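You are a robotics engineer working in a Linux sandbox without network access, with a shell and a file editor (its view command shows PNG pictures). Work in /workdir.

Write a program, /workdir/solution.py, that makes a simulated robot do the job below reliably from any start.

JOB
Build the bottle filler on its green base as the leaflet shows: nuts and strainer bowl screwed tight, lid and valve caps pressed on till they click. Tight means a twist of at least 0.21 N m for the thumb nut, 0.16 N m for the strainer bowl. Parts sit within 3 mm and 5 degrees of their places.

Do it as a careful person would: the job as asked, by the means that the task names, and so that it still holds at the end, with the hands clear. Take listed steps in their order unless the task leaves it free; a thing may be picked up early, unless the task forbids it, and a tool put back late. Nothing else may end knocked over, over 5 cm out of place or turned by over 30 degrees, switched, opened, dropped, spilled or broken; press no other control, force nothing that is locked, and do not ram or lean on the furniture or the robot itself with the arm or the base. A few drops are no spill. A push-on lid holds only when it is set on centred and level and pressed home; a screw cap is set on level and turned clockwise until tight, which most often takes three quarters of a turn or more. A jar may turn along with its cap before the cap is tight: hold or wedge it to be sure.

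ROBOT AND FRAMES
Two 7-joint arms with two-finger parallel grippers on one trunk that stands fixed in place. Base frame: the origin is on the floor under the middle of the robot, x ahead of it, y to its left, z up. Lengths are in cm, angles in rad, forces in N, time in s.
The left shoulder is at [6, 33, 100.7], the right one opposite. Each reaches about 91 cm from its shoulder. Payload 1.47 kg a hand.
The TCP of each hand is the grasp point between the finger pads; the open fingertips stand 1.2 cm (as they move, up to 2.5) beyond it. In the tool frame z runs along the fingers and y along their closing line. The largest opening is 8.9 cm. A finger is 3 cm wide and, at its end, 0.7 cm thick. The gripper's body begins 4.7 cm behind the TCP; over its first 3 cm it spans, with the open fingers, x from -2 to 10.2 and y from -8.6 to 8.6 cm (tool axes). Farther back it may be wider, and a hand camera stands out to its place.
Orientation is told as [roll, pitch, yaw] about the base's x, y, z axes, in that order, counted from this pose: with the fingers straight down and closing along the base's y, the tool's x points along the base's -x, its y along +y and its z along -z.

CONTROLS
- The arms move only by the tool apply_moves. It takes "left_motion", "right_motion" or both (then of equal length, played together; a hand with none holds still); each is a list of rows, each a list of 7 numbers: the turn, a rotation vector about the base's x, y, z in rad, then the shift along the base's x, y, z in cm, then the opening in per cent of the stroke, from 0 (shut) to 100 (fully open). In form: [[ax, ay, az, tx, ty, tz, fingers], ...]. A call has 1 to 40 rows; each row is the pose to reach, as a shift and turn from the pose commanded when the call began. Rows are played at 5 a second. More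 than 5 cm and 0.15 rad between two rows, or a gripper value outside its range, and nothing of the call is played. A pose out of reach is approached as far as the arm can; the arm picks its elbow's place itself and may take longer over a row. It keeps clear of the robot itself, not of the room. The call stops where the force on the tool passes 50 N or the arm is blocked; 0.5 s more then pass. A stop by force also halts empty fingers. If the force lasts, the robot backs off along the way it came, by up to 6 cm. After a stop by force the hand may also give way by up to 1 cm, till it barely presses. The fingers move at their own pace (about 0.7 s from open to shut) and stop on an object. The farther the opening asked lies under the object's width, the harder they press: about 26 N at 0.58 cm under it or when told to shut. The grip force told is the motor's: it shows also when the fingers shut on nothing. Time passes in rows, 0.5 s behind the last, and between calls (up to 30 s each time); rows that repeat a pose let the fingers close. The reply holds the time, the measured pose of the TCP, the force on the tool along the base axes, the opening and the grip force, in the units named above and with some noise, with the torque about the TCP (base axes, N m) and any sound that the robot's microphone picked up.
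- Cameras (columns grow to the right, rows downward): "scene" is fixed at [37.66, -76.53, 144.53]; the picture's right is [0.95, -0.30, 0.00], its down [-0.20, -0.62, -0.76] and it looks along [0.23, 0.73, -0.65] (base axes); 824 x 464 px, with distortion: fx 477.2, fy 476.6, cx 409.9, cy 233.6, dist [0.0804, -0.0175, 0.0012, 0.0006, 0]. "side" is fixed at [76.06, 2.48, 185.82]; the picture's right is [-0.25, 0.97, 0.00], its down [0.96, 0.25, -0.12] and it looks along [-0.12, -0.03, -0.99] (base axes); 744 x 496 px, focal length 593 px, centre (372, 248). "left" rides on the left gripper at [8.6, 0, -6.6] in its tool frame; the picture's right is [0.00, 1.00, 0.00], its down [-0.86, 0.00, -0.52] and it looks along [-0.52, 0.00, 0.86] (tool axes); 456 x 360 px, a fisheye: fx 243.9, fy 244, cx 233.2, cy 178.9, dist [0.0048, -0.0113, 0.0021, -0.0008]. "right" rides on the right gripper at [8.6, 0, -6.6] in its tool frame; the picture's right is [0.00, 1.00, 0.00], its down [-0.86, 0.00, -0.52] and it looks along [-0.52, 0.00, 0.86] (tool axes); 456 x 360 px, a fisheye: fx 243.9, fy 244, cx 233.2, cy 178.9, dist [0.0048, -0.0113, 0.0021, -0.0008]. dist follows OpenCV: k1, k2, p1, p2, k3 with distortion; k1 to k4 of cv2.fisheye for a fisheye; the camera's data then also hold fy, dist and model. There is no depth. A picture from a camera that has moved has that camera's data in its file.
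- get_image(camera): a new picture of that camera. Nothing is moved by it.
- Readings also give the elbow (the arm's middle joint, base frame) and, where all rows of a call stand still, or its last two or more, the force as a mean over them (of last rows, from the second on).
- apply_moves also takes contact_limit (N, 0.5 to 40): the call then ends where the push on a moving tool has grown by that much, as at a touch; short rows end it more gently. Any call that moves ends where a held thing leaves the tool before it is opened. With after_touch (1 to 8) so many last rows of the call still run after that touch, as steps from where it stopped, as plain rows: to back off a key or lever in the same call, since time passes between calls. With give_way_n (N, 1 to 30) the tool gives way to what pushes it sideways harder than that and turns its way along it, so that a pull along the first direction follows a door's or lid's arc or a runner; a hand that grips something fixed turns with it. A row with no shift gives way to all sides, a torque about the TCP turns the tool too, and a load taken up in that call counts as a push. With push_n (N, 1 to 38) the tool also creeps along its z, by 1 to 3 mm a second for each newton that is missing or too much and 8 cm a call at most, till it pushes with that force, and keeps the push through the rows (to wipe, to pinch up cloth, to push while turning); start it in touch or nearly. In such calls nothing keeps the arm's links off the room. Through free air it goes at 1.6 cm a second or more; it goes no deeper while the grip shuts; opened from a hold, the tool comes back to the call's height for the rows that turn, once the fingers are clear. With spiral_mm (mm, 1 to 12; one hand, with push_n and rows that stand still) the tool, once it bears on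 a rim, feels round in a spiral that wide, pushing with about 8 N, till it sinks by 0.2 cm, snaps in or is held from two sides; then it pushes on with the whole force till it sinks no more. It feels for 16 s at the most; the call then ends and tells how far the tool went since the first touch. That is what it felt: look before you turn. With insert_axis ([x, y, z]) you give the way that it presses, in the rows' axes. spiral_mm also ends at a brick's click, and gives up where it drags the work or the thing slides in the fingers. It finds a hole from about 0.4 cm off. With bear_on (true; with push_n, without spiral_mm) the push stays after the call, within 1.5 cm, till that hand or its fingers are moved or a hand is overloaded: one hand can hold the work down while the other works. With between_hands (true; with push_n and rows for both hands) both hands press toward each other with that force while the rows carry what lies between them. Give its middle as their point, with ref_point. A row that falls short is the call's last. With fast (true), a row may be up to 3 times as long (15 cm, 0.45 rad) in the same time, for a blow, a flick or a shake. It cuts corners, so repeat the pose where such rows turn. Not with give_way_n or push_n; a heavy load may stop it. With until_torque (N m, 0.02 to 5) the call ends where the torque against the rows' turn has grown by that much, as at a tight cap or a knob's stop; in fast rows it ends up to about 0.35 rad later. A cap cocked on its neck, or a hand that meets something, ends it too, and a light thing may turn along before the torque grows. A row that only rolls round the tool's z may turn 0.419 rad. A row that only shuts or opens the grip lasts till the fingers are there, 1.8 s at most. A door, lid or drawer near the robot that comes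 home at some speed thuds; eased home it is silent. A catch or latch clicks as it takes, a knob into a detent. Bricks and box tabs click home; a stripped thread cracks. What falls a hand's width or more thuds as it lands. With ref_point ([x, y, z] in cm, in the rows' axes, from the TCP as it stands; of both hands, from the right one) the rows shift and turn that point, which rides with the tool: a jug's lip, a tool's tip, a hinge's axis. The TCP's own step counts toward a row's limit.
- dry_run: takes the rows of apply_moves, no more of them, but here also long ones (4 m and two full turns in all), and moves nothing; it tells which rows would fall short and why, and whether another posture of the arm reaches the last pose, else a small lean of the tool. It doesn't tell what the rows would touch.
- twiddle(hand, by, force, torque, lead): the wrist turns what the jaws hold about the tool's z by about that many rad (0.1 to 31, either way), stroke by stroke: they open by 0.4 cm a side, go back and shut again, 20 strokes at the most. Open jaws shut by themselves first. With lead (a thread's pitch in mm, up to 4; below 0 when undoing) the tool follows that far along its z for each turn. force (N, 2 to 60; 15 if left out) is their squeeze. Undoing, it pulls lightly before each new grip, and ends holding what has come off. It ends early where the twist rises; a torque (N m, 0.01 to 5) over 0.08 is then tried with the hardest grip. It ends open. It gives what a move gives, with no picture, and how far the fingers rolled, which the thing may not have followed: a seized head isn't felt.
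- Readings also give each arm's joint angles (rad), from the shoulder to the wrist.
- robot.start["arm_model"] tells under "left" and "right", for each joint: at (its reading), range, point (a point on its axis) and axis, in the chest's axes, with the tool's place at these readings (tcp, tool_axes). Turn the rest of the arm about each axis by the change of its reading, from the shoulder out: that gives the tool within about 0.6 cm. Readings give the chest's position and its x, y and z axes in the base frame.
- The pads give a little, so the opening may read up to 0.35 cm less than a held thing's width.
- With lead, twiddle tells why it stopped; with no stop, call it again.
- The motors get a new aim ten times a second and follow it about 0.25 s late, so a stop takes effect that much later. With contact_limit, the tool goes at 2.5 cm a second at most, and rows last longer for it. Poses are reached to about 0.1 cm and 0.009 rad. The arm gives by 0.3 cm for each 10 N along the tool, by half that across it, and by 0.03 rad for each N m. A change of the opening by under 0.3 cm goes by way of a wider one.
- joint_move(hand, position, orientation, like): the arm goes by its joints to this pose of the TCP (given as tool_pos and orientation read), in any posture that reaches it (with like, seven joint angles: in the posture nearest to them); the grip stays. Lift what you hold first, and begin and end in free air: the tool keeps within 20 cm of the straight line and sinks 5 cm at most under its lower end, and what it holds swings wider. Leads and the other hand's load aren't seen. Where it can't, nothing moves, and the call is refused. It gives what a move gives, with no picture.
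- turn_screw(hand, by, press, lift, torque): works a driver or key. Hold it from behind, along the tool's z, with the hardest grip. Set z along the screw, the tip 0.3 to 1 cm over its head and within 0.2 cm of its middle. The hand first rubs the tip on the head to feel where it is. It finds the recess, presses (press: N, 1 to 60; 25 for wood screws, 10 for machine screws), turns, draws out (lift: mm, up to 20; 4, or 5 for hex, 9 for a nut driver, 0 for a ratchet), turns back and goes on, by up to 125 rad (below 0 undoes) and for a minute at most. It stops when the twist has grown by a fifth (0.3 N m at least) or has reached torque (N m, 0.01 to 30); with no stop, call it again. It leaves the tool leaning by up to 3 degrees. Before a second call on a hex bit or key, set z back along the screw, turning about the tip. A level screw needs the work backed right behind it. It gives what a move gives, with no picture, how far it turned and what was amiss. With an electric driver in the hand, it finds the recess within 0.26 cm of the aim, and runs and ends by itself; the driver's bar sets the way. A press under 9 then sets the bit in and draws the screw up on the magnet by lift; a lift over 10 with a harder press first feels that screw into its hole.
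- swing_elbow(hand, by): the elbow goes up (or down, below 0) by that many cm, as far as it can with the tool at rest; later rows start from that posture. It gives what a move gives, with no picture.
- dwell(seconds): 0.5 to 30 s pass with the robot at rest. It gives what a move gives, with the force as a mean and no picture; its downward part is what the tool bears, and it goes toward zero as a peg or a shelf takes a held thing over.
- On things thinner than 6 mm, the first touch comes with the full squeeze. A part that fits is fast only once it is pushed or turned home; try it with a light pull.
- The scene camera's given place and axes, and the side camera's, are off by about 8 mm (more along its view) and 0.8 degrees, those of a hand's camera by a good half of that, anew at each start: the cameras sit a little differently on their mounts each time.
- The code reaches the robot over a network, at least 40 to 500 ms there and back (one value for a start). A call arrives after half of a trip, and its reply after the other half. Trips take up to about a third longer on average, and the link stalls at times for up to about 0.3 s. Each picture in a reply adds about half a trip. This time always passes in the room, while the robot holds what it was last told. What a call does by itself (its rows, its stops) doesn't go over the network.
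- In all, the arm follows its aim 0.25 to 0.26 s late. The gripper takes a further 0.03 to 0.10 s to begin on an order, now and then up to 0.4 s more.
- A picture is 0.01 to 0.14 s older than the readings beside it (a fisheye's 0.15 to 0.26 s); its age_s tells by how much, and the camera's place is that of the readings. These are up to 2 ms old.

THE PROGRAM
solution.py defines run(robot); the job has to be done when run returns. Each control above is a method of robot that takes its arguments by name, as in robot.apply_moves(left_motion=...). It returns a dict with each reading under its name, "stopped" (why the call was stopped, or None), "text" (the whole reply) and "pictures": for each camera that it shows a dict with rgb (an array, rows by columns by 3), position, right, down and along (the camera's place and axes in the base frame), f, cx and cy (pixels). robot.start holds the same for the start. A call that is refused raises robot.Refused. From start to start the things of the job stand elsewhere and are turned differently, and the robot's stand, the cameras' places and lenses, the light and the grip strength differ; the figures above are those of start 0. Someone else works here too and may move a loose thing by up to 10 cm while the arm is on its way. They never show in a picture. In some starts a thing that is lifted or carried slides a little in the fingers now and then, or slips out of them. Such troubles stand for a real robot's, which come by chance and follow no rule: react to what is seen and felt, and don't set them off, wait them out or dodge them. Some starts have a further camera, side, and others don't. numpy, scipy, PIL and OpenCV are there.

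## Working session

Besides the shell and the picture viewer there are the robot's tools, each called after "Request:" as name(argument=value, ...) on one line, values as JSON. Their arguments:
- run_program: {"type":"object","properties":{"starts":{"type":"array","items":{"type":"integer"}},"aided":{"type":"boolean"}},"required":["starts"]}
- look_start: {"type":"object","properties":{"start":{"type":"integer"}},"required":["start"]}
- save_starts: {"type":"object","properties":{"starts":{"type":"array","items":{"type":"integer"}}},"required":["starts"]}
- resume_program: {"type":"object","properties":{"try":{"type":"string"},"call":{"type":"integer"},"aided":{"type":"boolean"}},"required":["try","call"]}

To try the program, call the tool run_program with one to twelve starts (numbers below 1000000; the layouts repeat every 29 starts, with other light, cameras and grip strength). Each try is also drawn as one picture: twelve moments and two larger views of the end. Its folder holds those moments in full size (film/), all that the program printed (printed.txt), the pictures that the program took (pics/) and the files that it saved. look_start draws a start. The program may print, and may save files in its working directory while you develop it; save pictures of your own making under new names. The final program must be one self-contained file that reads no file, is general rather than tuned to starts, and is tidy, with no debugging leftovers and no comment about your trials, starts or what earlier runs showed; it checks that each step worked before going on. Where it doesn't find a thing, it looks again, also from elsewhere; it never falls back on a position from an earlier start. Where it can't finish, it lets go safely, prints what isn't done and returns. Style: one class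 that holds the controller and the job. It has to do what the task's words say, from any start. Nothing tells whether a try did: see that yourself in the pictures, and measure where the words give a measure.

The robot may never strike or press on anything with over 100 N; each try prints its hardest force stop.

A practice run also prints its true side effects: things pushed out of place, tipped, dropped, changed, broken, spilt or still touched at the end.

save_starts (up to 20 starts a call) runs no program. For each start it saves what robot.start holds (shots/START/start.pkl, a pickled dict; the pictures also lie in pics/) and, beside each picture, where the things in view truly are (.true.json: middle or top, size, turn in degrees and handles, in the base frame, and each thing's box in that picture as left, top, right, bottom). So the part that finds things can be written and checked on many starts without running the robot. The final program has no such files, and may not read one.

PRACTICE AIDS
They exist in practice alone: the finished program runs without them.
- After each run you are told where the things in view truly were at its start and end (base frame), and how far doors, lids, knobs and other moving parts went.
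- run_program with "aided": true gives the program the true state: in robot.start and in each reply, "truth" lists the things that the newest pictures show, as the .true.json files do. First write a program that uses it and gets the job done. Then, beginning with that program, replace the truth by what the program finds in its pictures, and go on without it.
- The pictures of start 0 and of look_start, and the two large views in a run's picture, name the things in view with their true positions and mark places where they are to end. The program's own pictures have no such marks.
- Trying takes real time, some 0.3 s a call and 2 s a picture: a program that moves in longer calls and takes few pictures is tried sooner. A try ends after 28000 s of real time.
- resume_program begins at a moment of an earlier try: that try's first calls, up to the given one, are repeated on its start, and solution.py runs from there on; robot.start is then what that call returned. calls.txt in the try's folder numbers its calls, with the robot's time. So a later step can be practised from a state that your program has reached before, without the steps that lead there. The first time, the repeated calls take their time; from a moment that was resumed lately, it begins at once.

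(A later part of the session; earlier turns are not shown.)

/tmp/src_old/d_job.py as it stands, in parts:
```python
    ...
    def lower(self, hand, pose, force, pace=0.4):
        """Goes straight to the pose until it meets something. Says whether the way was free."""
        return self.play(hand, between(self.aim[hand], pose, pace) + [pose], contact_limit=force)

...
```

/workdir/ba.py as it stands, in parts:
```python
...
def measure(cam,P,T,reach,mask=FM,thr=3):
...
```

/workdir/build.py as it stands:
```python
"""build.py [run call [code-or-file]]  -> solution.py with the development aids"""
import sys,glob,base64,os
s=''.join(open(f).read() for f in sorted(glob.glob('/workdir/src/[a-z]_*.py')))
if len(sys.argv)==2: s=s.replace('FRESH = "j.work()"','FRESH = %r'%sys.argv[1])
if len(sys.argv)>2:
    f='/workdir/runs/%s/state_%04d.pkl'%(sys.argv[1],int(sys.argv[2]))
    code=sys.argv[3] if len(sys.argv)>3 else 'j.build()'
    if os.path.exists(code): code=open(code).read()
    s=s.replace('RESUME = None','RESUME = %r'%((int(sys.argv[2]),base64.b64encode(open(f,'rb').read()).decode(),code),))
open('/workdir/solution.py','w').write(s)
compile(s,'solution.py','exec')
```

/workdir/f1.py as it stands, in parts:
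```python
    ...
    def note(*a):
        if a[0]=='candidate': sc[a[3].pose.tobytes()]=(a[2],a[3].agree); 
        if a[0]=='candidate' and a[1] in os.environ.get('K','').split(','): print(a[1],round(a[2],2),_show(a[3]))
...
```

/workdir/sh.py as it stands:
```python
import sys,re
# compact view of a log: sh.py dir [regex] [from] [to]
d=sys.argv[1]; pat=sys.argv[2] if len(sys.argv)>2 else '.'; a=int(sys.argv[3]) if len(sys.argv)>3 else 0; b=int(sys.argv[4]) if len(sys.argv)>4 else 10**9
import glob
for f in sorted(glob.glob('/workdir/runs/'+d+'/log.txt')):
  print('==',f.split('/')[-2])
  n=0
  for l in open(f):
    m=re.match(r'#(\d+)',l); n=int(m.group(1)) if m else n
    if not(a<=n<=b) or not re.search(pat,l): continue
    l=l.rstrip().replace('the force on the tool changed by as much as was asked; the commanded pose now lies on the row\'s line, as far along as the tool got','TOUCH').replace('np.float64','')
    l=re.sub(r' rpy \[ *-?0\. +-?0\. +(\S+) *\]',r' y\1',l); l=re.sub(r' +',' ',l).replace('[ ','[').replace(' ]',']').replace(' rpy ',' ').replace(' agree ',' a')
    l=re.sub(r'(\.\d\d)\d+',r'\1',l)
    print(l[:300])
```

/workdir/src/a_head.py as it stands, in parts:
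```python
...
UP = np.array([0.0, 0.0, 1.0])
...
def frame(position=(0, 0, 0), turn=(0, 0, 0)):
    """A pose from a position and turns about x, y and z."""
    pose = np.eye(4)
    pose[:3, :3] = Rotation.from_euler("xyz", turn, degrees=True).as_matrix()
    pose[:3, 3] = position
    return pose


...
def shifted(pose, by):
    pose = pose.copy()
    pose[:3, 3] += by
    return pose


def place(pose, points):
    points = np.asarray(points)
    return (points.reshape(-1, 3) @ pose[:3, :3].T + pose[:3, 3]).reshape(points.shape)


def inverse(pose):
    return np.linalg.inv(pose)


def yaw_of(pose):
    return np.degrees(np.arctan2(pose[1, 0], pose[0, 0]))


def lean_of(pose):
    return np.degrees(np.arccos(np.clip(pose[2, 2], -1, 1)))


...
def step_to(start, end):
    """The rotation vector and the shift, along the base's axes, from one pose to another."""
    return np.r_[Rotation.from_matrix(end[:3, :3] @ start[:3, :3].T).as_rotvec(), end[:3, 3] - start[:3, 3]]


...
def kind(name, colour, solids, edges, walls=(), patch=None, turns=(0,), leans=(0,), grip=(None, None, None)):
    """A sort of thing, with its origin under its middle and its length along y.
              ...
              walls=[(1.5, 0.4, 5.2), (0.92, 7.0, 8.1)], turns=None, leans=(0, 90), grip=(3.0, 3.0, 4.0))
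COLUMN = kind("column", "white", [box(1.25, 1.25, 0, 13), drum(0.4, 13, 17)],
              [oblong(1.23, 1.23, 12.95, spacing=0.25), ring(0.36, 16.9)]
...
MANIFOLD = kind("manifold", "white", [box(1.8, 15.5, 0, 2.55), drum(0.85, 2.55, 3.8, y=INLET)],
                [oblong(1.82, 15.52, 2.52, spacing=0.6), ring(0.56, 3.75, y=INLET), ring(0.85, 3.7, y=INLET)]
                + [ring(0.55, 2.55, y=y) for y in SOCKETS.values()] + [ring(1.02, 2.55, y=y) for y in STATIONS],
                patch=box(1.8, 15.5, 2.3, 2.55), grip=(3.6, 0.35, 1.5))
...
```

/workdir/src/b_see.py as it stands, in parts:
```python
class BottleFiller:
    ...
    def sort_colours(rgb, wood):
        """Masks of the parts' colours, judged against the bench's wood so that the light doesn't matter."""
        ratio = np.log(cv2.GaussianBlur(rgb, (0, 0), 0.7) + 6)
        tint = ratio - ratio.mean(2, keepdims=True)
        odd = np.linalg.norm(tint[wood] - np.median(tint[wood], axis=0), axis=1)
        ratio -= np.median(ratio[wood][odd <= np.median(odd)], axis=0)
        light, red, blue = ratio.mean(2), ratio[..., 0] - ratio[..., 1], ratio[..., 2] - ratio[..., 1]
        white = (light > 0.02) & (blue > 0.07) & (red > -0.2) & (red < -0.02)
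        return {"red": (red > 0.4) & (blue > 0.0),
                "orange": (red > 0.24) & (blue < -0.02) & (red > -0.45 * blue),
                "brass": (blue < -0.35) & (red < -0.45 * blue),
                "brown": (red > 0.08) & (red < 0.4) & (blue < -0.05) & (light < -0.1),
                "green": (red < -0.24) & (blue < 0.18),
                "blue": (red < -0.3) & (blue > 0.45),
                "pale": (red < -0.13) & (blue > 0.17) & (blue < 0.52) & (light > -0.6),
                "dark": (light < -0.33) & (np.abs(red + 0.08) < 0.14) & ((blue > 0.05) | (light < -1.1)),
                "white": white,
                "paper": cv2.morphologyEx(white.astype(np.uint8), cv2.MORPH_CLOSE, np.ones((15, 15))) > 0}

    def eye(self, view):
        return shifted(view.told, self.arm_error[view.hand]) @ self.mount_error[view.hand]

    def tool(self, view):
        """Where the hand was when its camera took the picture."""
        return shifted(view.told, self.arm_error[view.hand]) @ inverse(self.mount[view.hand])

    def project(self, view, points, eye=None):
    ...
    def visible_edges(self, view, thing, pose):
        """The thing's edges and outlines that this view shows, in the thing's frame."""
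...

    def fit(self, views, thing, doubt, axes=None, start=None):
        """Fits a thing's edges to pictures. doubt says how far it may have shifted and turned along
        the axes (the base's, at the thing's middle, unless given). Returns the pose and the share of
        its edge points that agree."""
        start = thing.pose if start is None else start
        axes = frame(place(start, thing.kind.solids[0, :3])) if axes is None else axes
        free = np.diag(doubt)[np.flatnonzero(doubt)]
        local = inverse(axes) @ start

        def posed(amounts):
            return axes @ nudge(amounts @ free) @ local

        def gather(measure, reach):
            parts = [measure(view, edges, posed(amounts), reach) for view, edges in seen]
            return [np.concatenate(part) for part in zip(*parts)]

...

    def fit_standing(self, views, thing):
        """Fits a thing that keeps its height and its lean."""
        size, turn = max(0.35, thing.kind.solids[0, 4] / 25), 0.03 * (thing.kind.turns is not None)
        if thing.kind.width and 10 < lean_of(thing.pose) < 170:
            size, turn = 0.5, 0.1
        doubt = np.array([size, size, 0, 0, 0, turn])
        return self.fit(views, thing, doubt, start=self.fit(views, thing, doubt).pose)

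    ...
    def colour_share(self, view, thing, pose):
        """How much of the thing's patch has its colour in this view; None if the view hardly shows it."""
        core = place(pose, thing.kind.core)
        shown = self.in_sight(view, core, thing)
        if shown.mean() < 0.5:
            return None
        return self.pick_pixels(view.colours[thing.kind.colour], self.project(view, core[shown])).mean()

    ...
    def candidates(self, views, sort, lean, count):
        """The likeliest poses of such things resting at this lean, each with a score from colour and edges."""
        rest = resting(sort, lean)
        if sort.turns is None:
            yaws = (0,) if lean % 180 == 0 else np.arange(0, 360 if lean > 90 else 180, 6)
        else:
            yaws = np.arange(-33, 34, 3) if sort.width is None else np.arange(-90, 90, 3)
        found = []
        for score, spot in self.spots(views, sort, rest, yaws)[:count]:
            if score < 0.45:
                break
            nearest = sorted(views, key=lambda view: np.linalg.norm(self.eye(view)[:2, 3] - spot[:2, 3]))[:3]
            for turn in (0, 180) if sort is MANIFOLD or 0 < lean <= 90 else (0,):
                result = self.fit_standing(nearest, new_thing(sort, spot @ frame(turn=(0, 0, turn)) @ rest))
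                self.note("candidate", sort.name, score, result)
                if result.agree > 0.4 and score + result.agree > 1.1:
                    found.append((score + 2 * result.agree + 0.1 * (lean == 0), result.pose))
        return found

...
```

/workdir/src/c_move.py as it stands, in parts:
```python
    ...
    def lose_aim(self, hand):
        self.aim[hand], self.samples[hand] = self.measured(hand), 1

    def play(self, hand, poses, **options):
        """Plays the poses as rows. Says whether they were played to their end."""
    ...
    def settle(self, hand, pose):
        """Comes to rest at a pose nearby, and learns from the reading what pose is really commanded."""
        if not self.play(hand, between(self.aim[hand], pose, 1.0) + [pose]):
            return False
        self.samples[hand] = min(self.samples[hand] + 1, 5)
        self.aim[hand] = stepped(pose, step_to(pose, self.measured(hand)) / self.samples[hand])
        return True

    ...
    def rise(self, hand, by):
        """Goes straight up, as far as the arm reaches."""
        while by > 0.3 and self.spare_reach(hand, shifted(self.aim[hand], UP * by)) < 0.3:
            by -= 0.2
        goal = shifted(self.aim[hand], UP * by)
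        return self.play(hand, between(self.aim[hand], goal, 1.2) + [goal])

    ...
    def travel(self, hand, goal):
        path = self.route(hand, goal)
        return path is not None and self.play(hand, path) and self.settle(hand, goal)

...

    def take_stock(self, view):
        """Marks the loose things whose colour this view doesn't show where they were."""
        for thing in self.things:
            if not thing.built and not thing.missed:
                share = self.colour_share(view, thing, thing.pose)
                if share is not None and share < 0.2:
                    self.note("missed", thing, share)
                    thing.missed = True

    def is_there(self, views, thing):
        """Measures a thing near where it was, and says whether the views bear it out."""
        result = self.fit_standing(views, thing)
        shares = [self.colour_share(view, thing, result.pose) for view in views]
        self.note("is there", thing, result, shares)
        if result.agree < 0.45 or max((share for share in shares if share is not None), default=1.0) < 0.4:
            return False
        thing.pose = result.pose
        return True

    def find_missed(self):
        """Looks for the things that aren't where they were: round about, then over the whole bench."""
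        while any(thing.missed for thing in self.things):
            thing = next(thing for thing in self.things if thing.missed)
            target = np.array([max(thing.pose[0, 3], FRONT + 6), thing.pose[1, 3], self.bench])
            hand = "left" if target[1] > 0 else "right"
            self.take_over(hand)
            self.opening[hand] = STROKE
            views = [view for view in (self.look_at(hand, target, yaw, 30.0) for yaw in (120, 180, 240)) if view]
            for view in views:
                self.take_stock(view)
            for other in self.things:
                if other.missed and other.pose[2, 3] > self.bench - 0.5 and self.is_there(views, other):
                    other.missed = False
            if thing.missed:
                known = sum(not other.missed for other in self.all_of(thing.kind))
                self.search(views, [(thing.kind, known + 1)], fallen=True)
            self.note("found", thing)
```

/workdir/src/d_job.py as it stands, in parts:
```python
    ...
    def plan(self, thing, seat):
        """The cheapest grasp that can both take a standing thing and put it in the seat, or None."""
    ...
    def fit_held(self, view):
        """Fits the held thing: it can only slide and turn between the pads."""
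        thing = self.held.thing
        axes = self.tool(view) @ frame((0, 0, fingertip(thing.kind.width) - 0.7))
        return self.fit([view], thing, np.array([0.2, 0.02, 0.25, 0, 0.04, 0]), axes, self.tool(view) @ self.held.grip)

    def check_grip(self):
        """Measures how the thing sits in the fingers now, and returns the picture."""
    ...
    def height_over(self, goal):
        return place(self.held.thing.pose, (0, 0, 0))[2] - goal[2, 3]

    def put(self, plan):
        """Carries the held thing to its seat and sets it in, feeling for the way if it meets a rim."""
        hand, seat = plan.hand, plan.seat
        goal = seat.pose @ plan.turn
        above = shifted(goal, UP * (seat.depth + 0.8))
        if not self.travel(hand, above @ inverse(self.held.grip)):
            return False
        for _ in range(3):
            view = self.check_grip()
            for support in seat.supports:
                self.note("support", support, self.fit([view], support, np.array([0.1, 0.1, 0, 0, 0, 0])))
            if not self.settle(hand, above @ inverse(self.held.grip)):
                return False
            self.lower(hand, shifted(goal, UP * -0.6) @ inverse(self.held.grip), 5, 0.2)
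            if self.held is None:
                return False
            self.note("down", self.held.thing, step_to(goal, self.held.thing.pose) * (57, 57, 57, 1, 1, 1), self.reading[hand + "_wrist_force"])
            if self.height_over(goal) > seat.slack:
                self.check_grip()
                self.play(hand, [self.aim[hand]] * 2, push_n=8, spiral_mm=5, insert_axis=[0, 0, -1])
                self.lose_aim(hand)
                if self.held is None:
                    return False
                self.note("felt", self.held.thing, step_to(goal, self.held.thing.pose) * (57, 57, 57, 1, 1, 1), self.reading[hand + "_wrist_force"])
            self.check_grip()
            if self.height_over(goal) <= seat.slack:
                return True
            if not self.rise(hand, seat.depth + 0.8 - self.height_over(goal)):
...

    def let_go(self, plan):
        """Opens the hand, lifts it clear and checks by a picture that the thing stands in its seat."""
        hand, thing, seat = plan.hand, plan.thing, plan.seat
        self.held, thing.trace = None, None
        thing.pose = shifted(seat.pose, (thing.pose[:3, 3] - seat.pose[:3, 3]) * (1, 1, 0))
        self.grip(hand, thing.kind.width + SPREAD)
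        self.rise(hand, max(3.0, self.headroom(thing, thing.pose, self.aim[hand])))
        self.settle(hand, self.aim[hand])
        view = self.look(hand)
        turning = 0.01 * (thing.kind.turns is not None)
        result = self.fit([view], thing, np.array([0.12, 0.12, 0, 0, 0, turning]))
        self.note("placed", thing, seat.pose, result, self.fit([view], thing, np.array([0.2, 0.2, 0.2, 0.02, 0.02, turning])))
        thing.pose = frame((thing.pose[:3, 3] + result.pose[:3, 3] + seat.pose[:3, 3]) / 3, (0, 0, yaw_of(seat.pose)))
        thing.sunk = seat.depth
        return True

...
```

```bash
cd /workdir; export OMP_NUM_THREADS=1 OPENBLAS_NUM_THREADS=1; cat > ed.py <<'E'
def sub(p,a,b,n=1):
    p='/workdir/src/'+p; s=open(p).read(); assert s.count(a)>=1,(p,a); assert n is None or s.count(a)==n,(p,a,s.count(a)); open(p,'w').write(s.replace(a,b))
def between(p,a,b,new):
    p='/workdir/src/'+p; s=open(p).read(); i=s.index(a); k=s.index(b,i) if b else len(s); open(p,'w').write(s[:i]+new+s[k:])
E
python3 - <<'E'
from ed import *
sub('b_see.py','"red": (red > 0.4) & (blue > 0.0)','"red": (red > 0.3) & (blue > 0.04)')
sub('b_see.py','"blue": (red < -0.3) & (blue > 0.45)','"blue": (red < -0.2) & (blue > 0.37)')
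sub('b_see.py','''                "white": white,
''','''                "steel": (np.abs(red) < 0.14) & (blue > -0.03) & ((blue > 0.045) | (light < -0.2)),
                "white": white,
''')
sub('a_head.py','kind("column", "white"','kind("column", "steel"')
between('b_see.py','        def gather(measure, reach):','    def fit_standing','''        def sighted(amounts):
            seen = [(view, self.visible_edges(view, thing, posed(amounts))) for view in views]
            return [(view, edges) for view, edges in seen if len(edges) >= 12]

        def gather(measure, seen, amounts, reach):
            parts = [measure(view, edges, posed(amounts), reach) for view, edges in seen]
            return [np.concatenate(part) for part in zip(*parts)]

        def slopes(seen, amounts, across):
            poses = [posed(amounts + step) for step in np.vstack([0 * amounts, 0.01 * np.eye(len(free))])]
            pixels = np.hstack([self.project(view, [place(pose, edges[:, :3]) for pose in poses])
                                for view, edges in seen])
            return ((pixels[1:] - pixels[0]) * across).sum(2).T / 0.01, pixels[0]

        def sampled(amounts):
            for scale in (1.0, 0.4, 0.15):
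                seen = sighted(amounts)
                if not seen:
                    break
                _, across, contrast = gather(self.edge_profiles, seen, amounts, 24)
                slope, _ = slopes(seen, amounts, across)
                blur = max(0.6, scale * np.median(np.linalg.norm(slope, axis=1)) / 5)
                contrast = gaussian_filter1d(contrast / (contrast + 15), 2 * blur, axis=1)
                trials = scale * self.random.normal(size=(300 * len(free), len(free)))
                trials[0] = 0
                steps = np.clip(np.rint(48 + 2 * trials @ slope.T).astype(int), 0, 96)
                score = contrast[np.arange(len(slope)), steps].mean(1) - 0.003 * ((amounts + trials) ** 2).sum(1)
                amounts = amounts + trials[score.argmax()]
            return amounts

        def refined(amounts):
            seen = sighted(amounts)
            if not seen:
                return Record(pose=start, agree=0.0, count=0)
            for reach in (3, 2, 2):
                found, across, good = gather(self.match_edges, seen, amounts, reach)
                for _ in range(3):
                    slope, pixels = slopes(seen, amounts, across)
                    miss = ((found - pixels) * across).sum(1)
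                    weight = good / (1 + (miss / 0.7) ** 2)
                    normal = slope.T @ (slope * weight[:, None]) + np.eye(len(free))
                    amounts = amounts + np.linalg.solve(normal, slope.T @ (weight * miss) - amounts)
            return Record(pose=posed(amounts), agree=np.mean(good & (np.abs(miss) < 1.1)), count=len(miss))

        near, far = refined(np.zeros(len(free))), refined(sampled(np.zeros(len(free))))
        return far if far.agree > near.agree + loyal else near

''')
sub('b_see.py','def fit(self, views, thing, doubt, axes=None, start=None):','def fit(self, views, thing, doubt, axes=None, start=None, loyal=0.0):')
sub('b_see.py','''its edge points that agree."""''','''its edge points that agree. A pose away from the start has to agree better by loyal."""''')
sub('d_job.py','axes, self.tool(view) @ self.held.grip)','axes,\n                        self.tool(view) @ self.held.grip, 0.08)')
sub('b_see.py','score + result.agree > 1.1:','score + result.agree > (1.65 if sort is MANIFOLD else 1.1):')
between('c_move.py','    def take_stock','    def find_missed','''    def take_stock(self, view):
        """Marks the loose things that this view doesn't show where they were."""
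        for thing in self.things:
            if not thing.built and not thing.missed:
                share = self.colour_share(view, thing, thing.pose)
                if share is not None and share < 0.2 and self.confirm([view], thing) is None:
                    self.note("missed", thing, share)
                    thing.missed = True

    def confirm(self, views, thing):
        """The pose of a thing near where it was, if the views bear it out."""
        result = self.fit_standing(views, thing)
        shares = [self.colour_share(view, thing, result.pose) for view in views]
        share = max((share for share in shares if share is not None), default=1.0)
        self.note("confirm", thing, result, share)
        return result.pose if result.agree > (0.45 if share > 0.4 else 0.68) else None

    def is_there(self, views, thing):
        pose = self.confirm(views, thing)
        if pose is not None:
            thing.pose = pose
        return pose is not None

''')
sub('d_job.py','''            if self.height_over(goal) > seat.slack:
                self.check_grip()
''','''            self.check_grip()
            if self.held.thing.kind.turns is None and self.height_over(goal) > seat.slack:
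''')
sub('d_job.py','''            self.check_grip()
            if self.height_over(goal) <= seat.slack:
                return True
            if not self.rise(hand, seat.depth + 0.8 - self.height_over(goal)):
                return False
''','''                self.check_grip()
            if self.height_over(goal) <= seat.slack:
                return True
            if not self.rise(hand, seat.depth + 0.8 - self.height_over(goal)):
                return False
''')
E
python3 f1.py '013_start[678]' 2>&1 | grep -v calibration; python3 sh.py '013_start[02]' 'down|felt|placed|held|>' 60 100
```

```text
013_start6: L[86. 27.] 7 s1.00,0.93 t17
013_start7: L[85. 27.] 0 s0.99,0.89 t16
013_start8: L[83. 35.] 6 s0.97,0.94 | rack [ 73.03 -37.48] -0 s0.76,0.71 | strainer [ 57.36 -32.99] 0 s0.58,0.75 e0.11 t16
== 013_start0
#65 116s held drip pan [69.44 -2.57 76.21] [-0.1 -0.1 0.7] {T[-0.04 0.07 -0.01] y1 t0} 5.60 [-0. -0.28 -0. 0.27 -0.01 -0.] [[69.35 -2.72 76.27] [0.3 -0. 0.7] a0.87 n 117]
#67 > stopped in row 8 (left hand): TOUCH
#67 120s down drip pan [69.49 -2.4 75.35] [0.4 0. 0.4] {T[-0.09 -0.1 0.85] y1 t0} [0.4 0. -0.15 0.05 0.03 0.37] [-0.6, 0.0, 0.4]
#68 120s held drip pan [69.49 -2.4 75.35] [0.4 0. 0.4] {T[0.01 0.3 -0.05] y0 t2} 5.60 [-0. -2.33 0. -0.06 -0. 0.] [[69.43 -2.22 75.35] [2.8 0. 0.3] a0.77 n 117]
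#69 > the left tool went since the first touch: [-0.13, 0.62, -0.11]
#69 137s felt drip pan [69.42 -1.78 75.23] [2.1 0. 0.1] {T[0.08 -0.29 0.07] y0 t2} [2.1 0.01 -0.49 -0.02 0.65 0.25] [1.6, -3.7, 9.4]
#70 137s held drip pan [69.42 -1.78 75.23] [2.1 0. 0.1] {T[-0.02 0.41 0.07] y0 t2} 5.60 [-0. -0.52 0. -0.01 0. -0.12] [[69.37 -1.61 75.34] [2.7 0. 0.] a0.83 n 117]
#74 142s placed drip pan [69.42 -1.78 74.98] y0.6 {T[-0.02 0.38 0.32] y0 t2} [69.45 -2.43 74.98] y0.6 [[69.32 -1.63 74.98] y-0.2 a0.66 n 170] [[69.23 -1.3 75.34] [2.4 -0. 0.6] a0.96 n 170]
#88 167s held bottle nest [69.25 -2. 77.42] [0.2 -0.3 -179.2] {T[0.04 0.1 -0.02] y181 t0} 4.76 [0. -0.64 0. -0.03 0.03 -0.01] [[69.15 -1.84 77.43] [-0.5 -0.3 -179.2] a0.84 n 144]
#90 > stopped in row 9 (left hand): TOUCH
#90 171s down bottle nest [69.47 -1.87 76.53] [0.1 0. -179.6] {T[-0.17 -0.03 0.87] y181 t0} [-0.13 -0. -0.15 0.07 0.08 1.15] [-0.2, -0.1, -0.9]
#91 171s held bottle nest [69.47 -1.87 76.53] [0.1 0. -179.6] {T[0.03 0.07 -0.03] y180 t3} 4.76 [0. 2.38 -0. 0.08 0.03 0.09] [[69.36 -1.83 76.41] [2.4 -0. -179.7] a0.83 n 144]
#92 > the left tool went since the first touch: [-0.13, 0.22, -0.78] | stopped in row 2 (left hand): it sank and bears again, or is held from two sides; the commanded pose is now the measured one
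#92 179s felt bottle nest [69.29 -1.62 75.61] [1.2 0. -180.] {T[0.21 -0.21 0.89] y180 t3} [-1.2 -0.01 -0.55 -0.11 0.32 0.23] [0.2, -0.1, 0.3]
#93 179s held bottle nest [69.29 -1.62 75.61] [1.2 0. -180.] {T[0.01 0.19 0.09] y180 t2} 4.76 [-0. -3.57 0. -0.11 -0. -0.16] [[69.23 -1.35 75.7] [-2.4 0. 180.] a0.83 n 144]
#97 183s placed bottle nest [69.23 -1.35 75.38] y0.6 {T[0.07 -0.05 0.32] y180 t2} [69.4 -1.95 75.38] y0.6 [[69.18 -1.43 75.38] y0.4 a0.65 n 184] [[69.23 -1.33 75.64] [2.4 -1.2 0.3] a0.86 n 184]
== 013_start2
#65 117s held drip pan [69.45 -2.53 76.1] [0.1 0. -0.4] {T[0.05 -0.07 -0.] y0 t0} 5.61 [0. 0.27 -0. 0. -0.01 -0.02] [[69.51 -2.65 76.16] [-0.3 -0. -0.4] a0.88 n 134]
#67 > stopped in row 10 (left hand): TOUCH
#67 121s down drip pan [69.55 -2.51 75.04] [0.1 0. -0.4] {T[-0.05 -0.09 1.06] y0 t0} [0.08 -0. -0.17 0.03 -0.01 0.03] [0.4, -0.2, -0.1]
#68 121s held drip pan [69.55 -2.51 75.04] [0.1 0. -0.4] {T[0.05 0.01 -0.04] y0 t0} 5.61 [-0. -0.79 0. -0.03 -0. -0.1] [[69.61 -2.55 75.12] [0.8 -0. -0.4] a0.91 n 134]
#72 125s placed drip pan [69.55 -2.51 75.01] y-0.2 {T[-0.05 0.01 -0.01] y0 t0} [69.52 -2.5 75.01] y-0.2 [[69.63 -2.58 75.01] y-0.3 a0.95 n 170] [[69.63 -2.59 75.06] [0.2 -0.2 -0.4] a0.99 n 170]
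#84 143s held bottle nest [69.67 -2.48 77.58] [-0. 0.2 -0.3] {T[0.02 -0.02 0.02] y0 t0} 4.80 [0. -0.26 0. -0.04 0.01 0.01] [[69.74 -2.57 77.56] [0.1 0.1 -0.3] a0.95 n 165]
#86 > stopped in row 15 (left hand): TOUCH
#86 148s down bottle nest [69.61 -2.47 75.41] y-0.3 {T[0.09 -0.03 2.19] y0 t0} [-0.05 0. -0.05 0.04 0.05 -0.] [-0.1, 0.1, 0.9]
#87 148s held bottle nest [69.61 -2.47 75.41] y-0.3 {T[-0.01 -0.03 -0.01] y0 t0} 4.80 [-0. -0.32 0. -0.04 -0. 0.01] [[69.68 -2.57 75.38] [0.1 -0.1 -0.4] a0.86 n 165]
#91 152s placed bottle nest [69.61 -2.47 75.41] y-0.2 {T[-0.01 -0.03 -0.01] y0 t0} [69.57 -2.53 75.41] y-0.2 [[69.67 -2.59 75.41] y-0.6 a0.95 n 184] [[69.66 -2.57 75.36] [0.2 0.2 -0.6] a0.94 n 184]
```

```bash
cd /workdir; export OMP_NUM_THREADS=1 OPENBLAS_NUM_THREADS=1; python3 - <<'E'
from ed import *
between('d_job.py','    def put(self','    def let_go','''    def is_seated(self, seat):
        thing = self.held.thing
        rocked = thing.kind.half[1] * np.sin(np.radians(lean_of(thing.pose)))
        return self.height_over(seat.pose) <= seat.slack and rocked < 0.2

    def put(self, plan):
        """Carries the held thing to its seat and sets it in, feeling for the way if it meets a rim."""
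        hand, seat, thing = plan.hand, plan.seat, plan.thing
        goal = seat.pose @ plan.turn
        if not self.travel(hand, shifted(goal, UP * (seat.depth + 0.8)) @ inverse(self.held.grip)):
            return False
        for _ in range(4):
            view = self.check_grip()
            for support in seat.supports:
                self.note("support", support, self.fit([view], support, np.array([0.1, 0.1, 0, 0, 0, 0])))
            if not self.settle(hand, shifted(goal, UP * (seat.depth + 0.5)) @ inverse(self.held.grip)):
                return False
            self.lower(hand, shifted(goal, UP * -0.6) @ inverse(self.held.grip), 5, 0.2)
            if self.held is None:
                return False
            self.note("down", thing, step_to(goal, thing.pose) * (57, 57, 57, 1, 1, 1), self.reading[hand + "_wrist_force"])
            self.check_grip()
            toward_low_end = thing.pose[:3, 2] * (1, 1, 0)
            if self.is_seated(seat):
                return True
            if thing.kind.half[1] * np.linalg.norm(toward_low_end) > 0.15:
                goal = shifted(goal, 0.15 * toward_low_end / np.linalg.norm(toward_low_end))
            else:
                self.play(hand, [self.aim[hand]] * 2, push_n=8, spiral_mm=5, insert_axis=[0, 0, -1])
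                self.lose_aim(hand)
                if self.held is None:
                    return False
                self.note("felt", thing, step_to(goal, thing.pose) * (57, 57, 57, 1, 1, 1), self.reading[hand + "_wrist_force"])
                self.check_grip()
                if self.is_seated(seat):
                    return True
            if not self.rise(hand, seat.depth + 0.8 - self.height_over(goal)):
                return False
        return False

''')
sub('d_job.py','''        thing.pose = frame((thing.pose[:3, 3] + result.pose[:3, 3] + seat.pose[:3, 3]) / 3, (0, 0, yaw_of(seat.pose)))''','''        thing.pose = frame((thing.pose[:3, 3] + result.pose[:3, 3]) / 2, (0, 0, yaw_of(seat.pose)))''')
E
python3 build.py
```

```text
(no output)
```

Request:
run_program(starts=[0,2,7,10], aided=true)

```text
start 0: the program ran to its end; ended at 345 s after 200 calls; force stops 0; side effects: bf column1 is still touched; picture: runs/015_start0/film.png
truly, at the start (base frame, cm): drip pan middle [57.9, 32.0, 74.9], turned -90.0 degrees; bottle nest middle [65.6, 28.0, 75.4], turned -89.0 degrees; sample bottle middle [75.2, 40.5, 78.1], turned -56.0 degrees; sample bottle middle [72.9, 30.6, 78.1], turned -89.0 degrees; sample bottle middle [74.5, 22.8, 78.1], turned -90.0 degrees; filler column middle [73.0, -22.5, 83.1], turned -90.0 degrees; filler column middle [73.0, -27.7, 83.1], turned -90.0 degrees; manifold middle [56.5, 1.2, 75.9], turned -87.0 degrees; filling spout middle [73.0, -32.7, 79.3], turned -90.0 degrees; filling spout middle [73.0, -37.5, 79.3], turned -90.0 degrees; filling spout middle [73.0, -42.3, 79.3], turned -90.0 degrees; strainer middle [56.3, -32.5, 75.9], turned -75.0 degrees; thumb nut middle [80.9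, -1.6, 74.8], turned -95.0 degrees; thumb nut middle [78.2, 5.4, 74.8], turned -98.0 degrees; valve cap middle [62.7, -26.0, 75.0], turned -90.0 degrees; valve cap middle [64.4, -33.4, 75.0], turned -93.0 degrees
truly, at the end (base frame, cm): drip pan middle [69.5, -2.4, 75.9], turned -90.0 degrees; bottle nest middle [69.4, -2.3, 76.8], turned 90.0 degrees; sample bottle middle [69.4, -2.3, 79.9], turned -55.0 degrees; sample bottle middle [69.5, -7.8, 79.9], turned -108.0 degrees; sample bottle middle [69.4, 3.2, 79.9], turned -120.0 degrees; filler column middle [73.0, -22.5, 83.1], turned -90.0 degrees; filler column middle [73.0, -27.7, 87.8], turned -88.0 degrees; manifold middle [56.5, 1.2, 75.9], turned -87.0 degrees; filling spout middle [73.0, -32.7, 79.3], turned -90.0 degrees; filling spout middle [73.0, -37.5, 79.3], turned -90.0 degrees; filling spout middle [73.0, -42.3, 79.3], turned -90.0 degrees; strainer middle [56.3, -32.5, 75.9], turned -75.0 degrees; thumb nut middle [65.6, -49.6, 74.8], turned -106.0 degrees; thumb nut middle [65.5, 25.6, 74.8], turned -97.0 degrees; valve cap middle [62.7, -26.0, 75.0], turned -90.0 degrees; valve cap middle [64.4, -33.4, 75.0], turned -93.0 degrees
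Trace py", line 1232, in build
    step()
    ~~~~^^
  File "solution.py", line 1193, in add
    self.install(sort, new_seat(support.pose @ frame((0, offset, z)), depth, [support], **options), finish)
    ~~~~~~~~~~~~^^^^^^^^^^^^^^^^^^^^^^^^^^^^^^^^^^^^^^^^^^^^^^^^^^^^^^^^^^^^^^^^^^^^^^^^^^^^^^^^^^^^^^^^^^^
  File "solution.py", line 1159, in install
    elif self.carry_out(plan, finish):
         ~~~~~~~~~~~~~~^^^^^^^^^^^^^^
  File "solution.py", line 1125, in carry_out
    raise RuntimeError("can't set the " + plan.thing.kind.name + " in its place")
RuntimeError: can't set the column in its place

cpu 52.535861717 sim 344.9 calls 200

start 2: the program ran to its end; ended at 343 s after 199 calls; force stops 0; side effects: bf column1 is still touched; picture: runs/015_start2/film.png
truly, at the start (base frame, cm): drip pan middle [56.9, 32.2, 74.9], turned -87.0 degrees; bottle nest middle [65.4, 31.6, 75.4], turned -97.0 degrees; sample bottle middle [73.2, 42.8, 78.1], turned -93.0 degrees; sample bottle middle [77.9, 30.3, 78.1], turned -61.0 degrees; sample bottle middle [75.1, 22.9, 78.1], turned -91.0 degrees; filler column middle [73.0, -22.5, 83.1], turned -90.0 degrees; filler column middle [73.0, -27.7, 83.1], turned -90.0 degrees; manifold middle [55.4, 4.0, 75.9], turned -93.0 degrees; filling spout middle [73.0, -32.7, 79.3], turned -90.0 degrees; filling spout middle [73.0, -37.5, 79.3], turned -90.0 degrees; filling spout middle [73.0, -42.3, 79.3], turned -90.0 degrees; strainer middle [58.9, -31.4, 75.9], turned -113.0 degrees; thumb nut middle [82.4, 15.1, 74.8], turned -122.0 degrees; thumb nut middle [83.1, -1.6, 74.8], turned -77.0 degrees; valve cap middle [63.8, -20.4, 75.0], turned -82.0 degrees; valve cap middle [67.0, -28.8, 75.0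], turned -83.0 degrees
truly, at the end (base frame, cm): drip pan middle [69.6, -2.6, 75.9], turned -90.0 degrees; bottle nest middle [69.7, -2.6, 76.8], turned -90.0 degrees; sample bottle middle [69.7, -8.2, 79.9], turned -120.0 degrees; sample bottle middle [69.7, 2.9, 79.9], turned -92.0 degrees; sample bottle middle [69.8, -2.7, 79.9], turned -91.0 degrees; filler column middle [73.0, -22.5, 83.1], turned -90.0 degrees; filler column middle [73.1, -27.7, 87.9], turned -89.0 degrees; manifold middle [55.4, 4.0, 75.9], turned -93.0 degrees; filling spout middle [73.0, -32.7, 79.3], turned -90.0 degrees; filling spout middle [73.0, -37.5, 79.3], turned -90.0 degrees; filling spout middle [73.0, -42.3, 79.3], turned -90.0 degrees; strainer middle [58.9, -31.4, 75.9], turned -113.0 degrees; thumb nut middle [65.5, 25.6, 74.8], turned -122.0 degrees; thumb nut middle [65.6, -49.5, 74.8], turned -97.0 degrees; valve cap middle [63.8, -20.4, 75.0], turned -82.0 degrees; valve cap middle [67.0, -28.8, 75.0], turned -83.0 degrees
Trace py", line 1232, in build
    step()
    ~~~~^^
  File "solution.py", line 1193, in add
    self.install(sort, new_seat(support.pose @ frame((0, offset, z)), depth, [support], **options), finish)
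    ~~~~~~~~~~~~^^^^^^^^^^^^^^^^^^^^^^^^^^^^^^^^^^^^^^^^^^^^^^^^^^^^^^^^^^^^^^^^^^^^^^^^^^^^^^^^^^^^^^^^^^^
  File "solution.py", line 1159, in install
    elif self.carry_out(plan, finish):
         ~~~~~~~~~~~~~~^^^^^^^^^^^^^^
  File "solution.py", line 1125, in carry_out
    raise RuntimeError("can't set the " + plan.thing.kind.name + " in its place")
RuntimeError: can't set the column in its place

cpu 49.377260941 sim 343.3 calls 199

start 7: the program ran to its end; ended at 1014 s after 341 calls; force stops 0; side effects: none; picture: runs/015_start7/film.png
truly, at the start (base frame, cm): drip pan middle [55.2, 32.0, 74.9], turned -90.0 degrees; bottle nest middle [67.5, 28.2, 75.4], turned -87.0 degrees; sample bottle middle [80.1, 36.4, 78.1], turned -128.0 degrees; sample bottle middle [79.4, 24.7, 78.1], turned -76.0 degrees; sample bottle middle [73.9, 28.8, 78.1], turned -95.0 degrees; filler column middle [73.0, -22.5, 83.1], turned -90.0 degrees; filler column middle [73.0, -27.7, 83.1], turned -90.0 degrees; manifold middle [58.5, 2.8, 75.9], turned -87.0 degrees; filling spout middle [73.0, -32.7, 79.3], turned -90.0 degrees; filling spout middle [73.0, -37.5, 79.3], turned -90.0 degrees; filling spout middle [73.0, -42.3, 79.3], turned -90.0 degrees; strainer middle [56.6, -25.6, 75.9], turned -90.0 degrees; thumb nut middle [81.4, 15.2, 74.8], turned -72.0 degrees; thumb nut middle [83.5, -3.3, 74.8], turned -85.0 degrees; valve cap middle [67.9, -19.5, 75.0], turned -90.0 degrees; valve cap middle [65.4, -27.5, 75.0], turned -114.0 degrees
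truly, at the end (base frame, cm): drip pan middle [69.4, -2.5, 75.9], turned -90.0 degrees; bottle nest middle [69.4, -2.4, 76.8], turned 90.0 degrees; sample bottle middle [69.4, 3.1, 79.9], turned 173.0 degrees; sample bottle middle [69.4, -8.0, 79.9], turned -86.0 degrees; sample bottle middle [69.4, -2.5, 79.9], turned -95.0 degrees; filler column middle [69.5, -12.5, 83.5], turned -90.0 degrees; filler column middle [69.5, 14.5, 83.5], turned -180.0 degrees; manifold middle [69.5, 0.9, 89.9], turned -90.0 degrees; filling spout middle [73.0, -32.7, 79.3], turned -90.0 degrees; filling spout middle [73.0, -37.5, 79.3], turned -90.0 degrees; filling spout middle [73.0, -42.3, 79.3], turned -90.0 degrees; strainer middle [56.6, -25.6, 75.9], turned -90.0 degrees; thumb nut middle [69.5, 14.5, 91.5], turned 26.0 degrees; thumb nut middle [69.5, -12.5, 91.5], turned -7.0 degrees; valve cap middle [67.9, -19.5, 75.0], turned -90.0 degrees; valve cap middle [65.4, -27.5, 75.0], turned -114.0 degrees
Trace ~~^^^^^^^^^^^^^^^^^^^^^^^^^^^^^
  File "<string>", line 1, in <module>
  File "solution.py", line 1239, in work
    self.build()
    ~~~~~~~~~~^^
  File "solution.py", line 1232, in build
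    step()
    ~~~~^^
  File "solution.py", line 1193, in add
    self.install(sort, new_seat(support.pose @ frame((0, offset, z)), depth, [support], **options), finish)
    ~~~~~~~~~~~~^^^^^^^^^^^^^^^^^^^^^^^^^^^^^^^^^^^^^^^^^^^^^^^^^^^^^^^^^^^^^^^^^^^^^^^^^^^^^^^^^^^^^^^^^^^
  File "solution.py", line 1162, in install
    raise RuntimeError("can't fit the " + sort.name)
RuntimeError: can't fit the strainer

cpu 90.957906459 sim 1012.9 calls 341

start 10: the program ran to its end; ended at 294 s after 150 calls; force stops 0; side effects: none; picture: runs/015_start10/film.png
truly, at the start (base frame, cm): drip pan middle [54.9, 32.7, 74.9], turned -84.0 degrees; bottle nest middle [66.0, 33.9, 75.4], turned -101.0 degrees; sample bottle middle [73.0, 42.7, 78.1], turned -95.0 degrees; sample bottle middle [73.3, 34.4, 78.1], turned -98.0 degrees; sample bottle middle [73.4, 24.2, 78.1], turned -96.0 degrees; filler column middle [73.0, -22.5, 83.1], turned -90.0 degrees; filler column middle [73.0, -27.7, 83.1], turned -90.0 degrees; manifold middle [58.9, -2.8, 75.9], turned -77.0 degrees; filling spout middle [73.0, -32.7, 79.3], turned -90.0 degrees; filling spout middle [73.0, -37.5, 79.3], turned -90.0 degrees; filling spout middle [73.0, -42.3, 79.3], turned -90.0 degrees; strainer middle [58.9, -32.5, 75.9], turned -85.0 degrees; thumb nut middle [83.0, 13.0, 74.8], turned -94.0 degrees; thumb nut middle [80.7, -1.1, 74.8], turned -103.0 degrees; valve cap middle [65.7, -21.8, 75.0], turned -111.0 degrees; valve cap middle [66.7, -31.1, 75.0], turned -101.0 degrees
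truly, at the end (base frame, cm): drip pan middle [69.5, -2.5, 75.9], turned -90.0 degrees; bottle nest middle [69.5, -2.6, 76.8], turned 90.0 degrees; sample bottle middle [69.6, -2.7, 79.9], turned -95.0 degrees; sample bottle middle [69.5, 2.8, 79.9], turned -138.0 degrees; sample bottle middle [69.5, -8.2, 79.9], turned -105.0 degrees; filler column middle [73.0, -22.5, 83.1], turned -90.0 degrees; filler column middle [73.0, -27.7, 83.1], turned -90.0 degrees; manifold middle [58.9, -2.8, 75.9], turned -77.0 degrees; filling spout middle [73.0, -32.7, 79.3], turned -90.0 degrees; filling spout middle [73.0, -37.5, 79.3], turned -90.0 degrees; filling spout middle [73.0, -42.3, 79.3], turned -90.0 degrees; strainer middle [58.9, -32.5, 75.9], turned -85.0 degrees; thumb nut middle [83.0, 13.0, 74.8], turned -94.0 degrees; thumb nut middle [80.7, -1.1, 74.8], turned -103.0 degrees; valve cap middle [65.7, -21.8, 75.0], turned -111.0 degrees; valve cap middle [66.7, -31.1, 75.0], turned -101.0 degrees
Trace t recent call last):
  File "solution.py", line 1321, in run
    exec(code, {**globals(), "j": j})
    ~~~~^^^^^^^^^^^^^^^^^^^^^^^^^^^^^
  File "<string>", line 1, in <module>
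  File "solution.py", line 1239, in work
    self.build()
    ~~~~~~~~~~^^
  File "solution.py", line 1232, in build
    step()
    ~~~~^^
  File "solution.py", line 1198, in fetch_nuts
    self.set_aside(nut, hand)
    ~~~~~~~~~~~~~~^^^^^^^^^^^
  File "solution.py", line 1140, in set_aside
    raise RuntimeError("can't bring the " + thing.kind.name + " within reach")
RuntimeError: can't bring the thumb nut within reach

cpu 54.194337621 sim 293.4 calls 150
```

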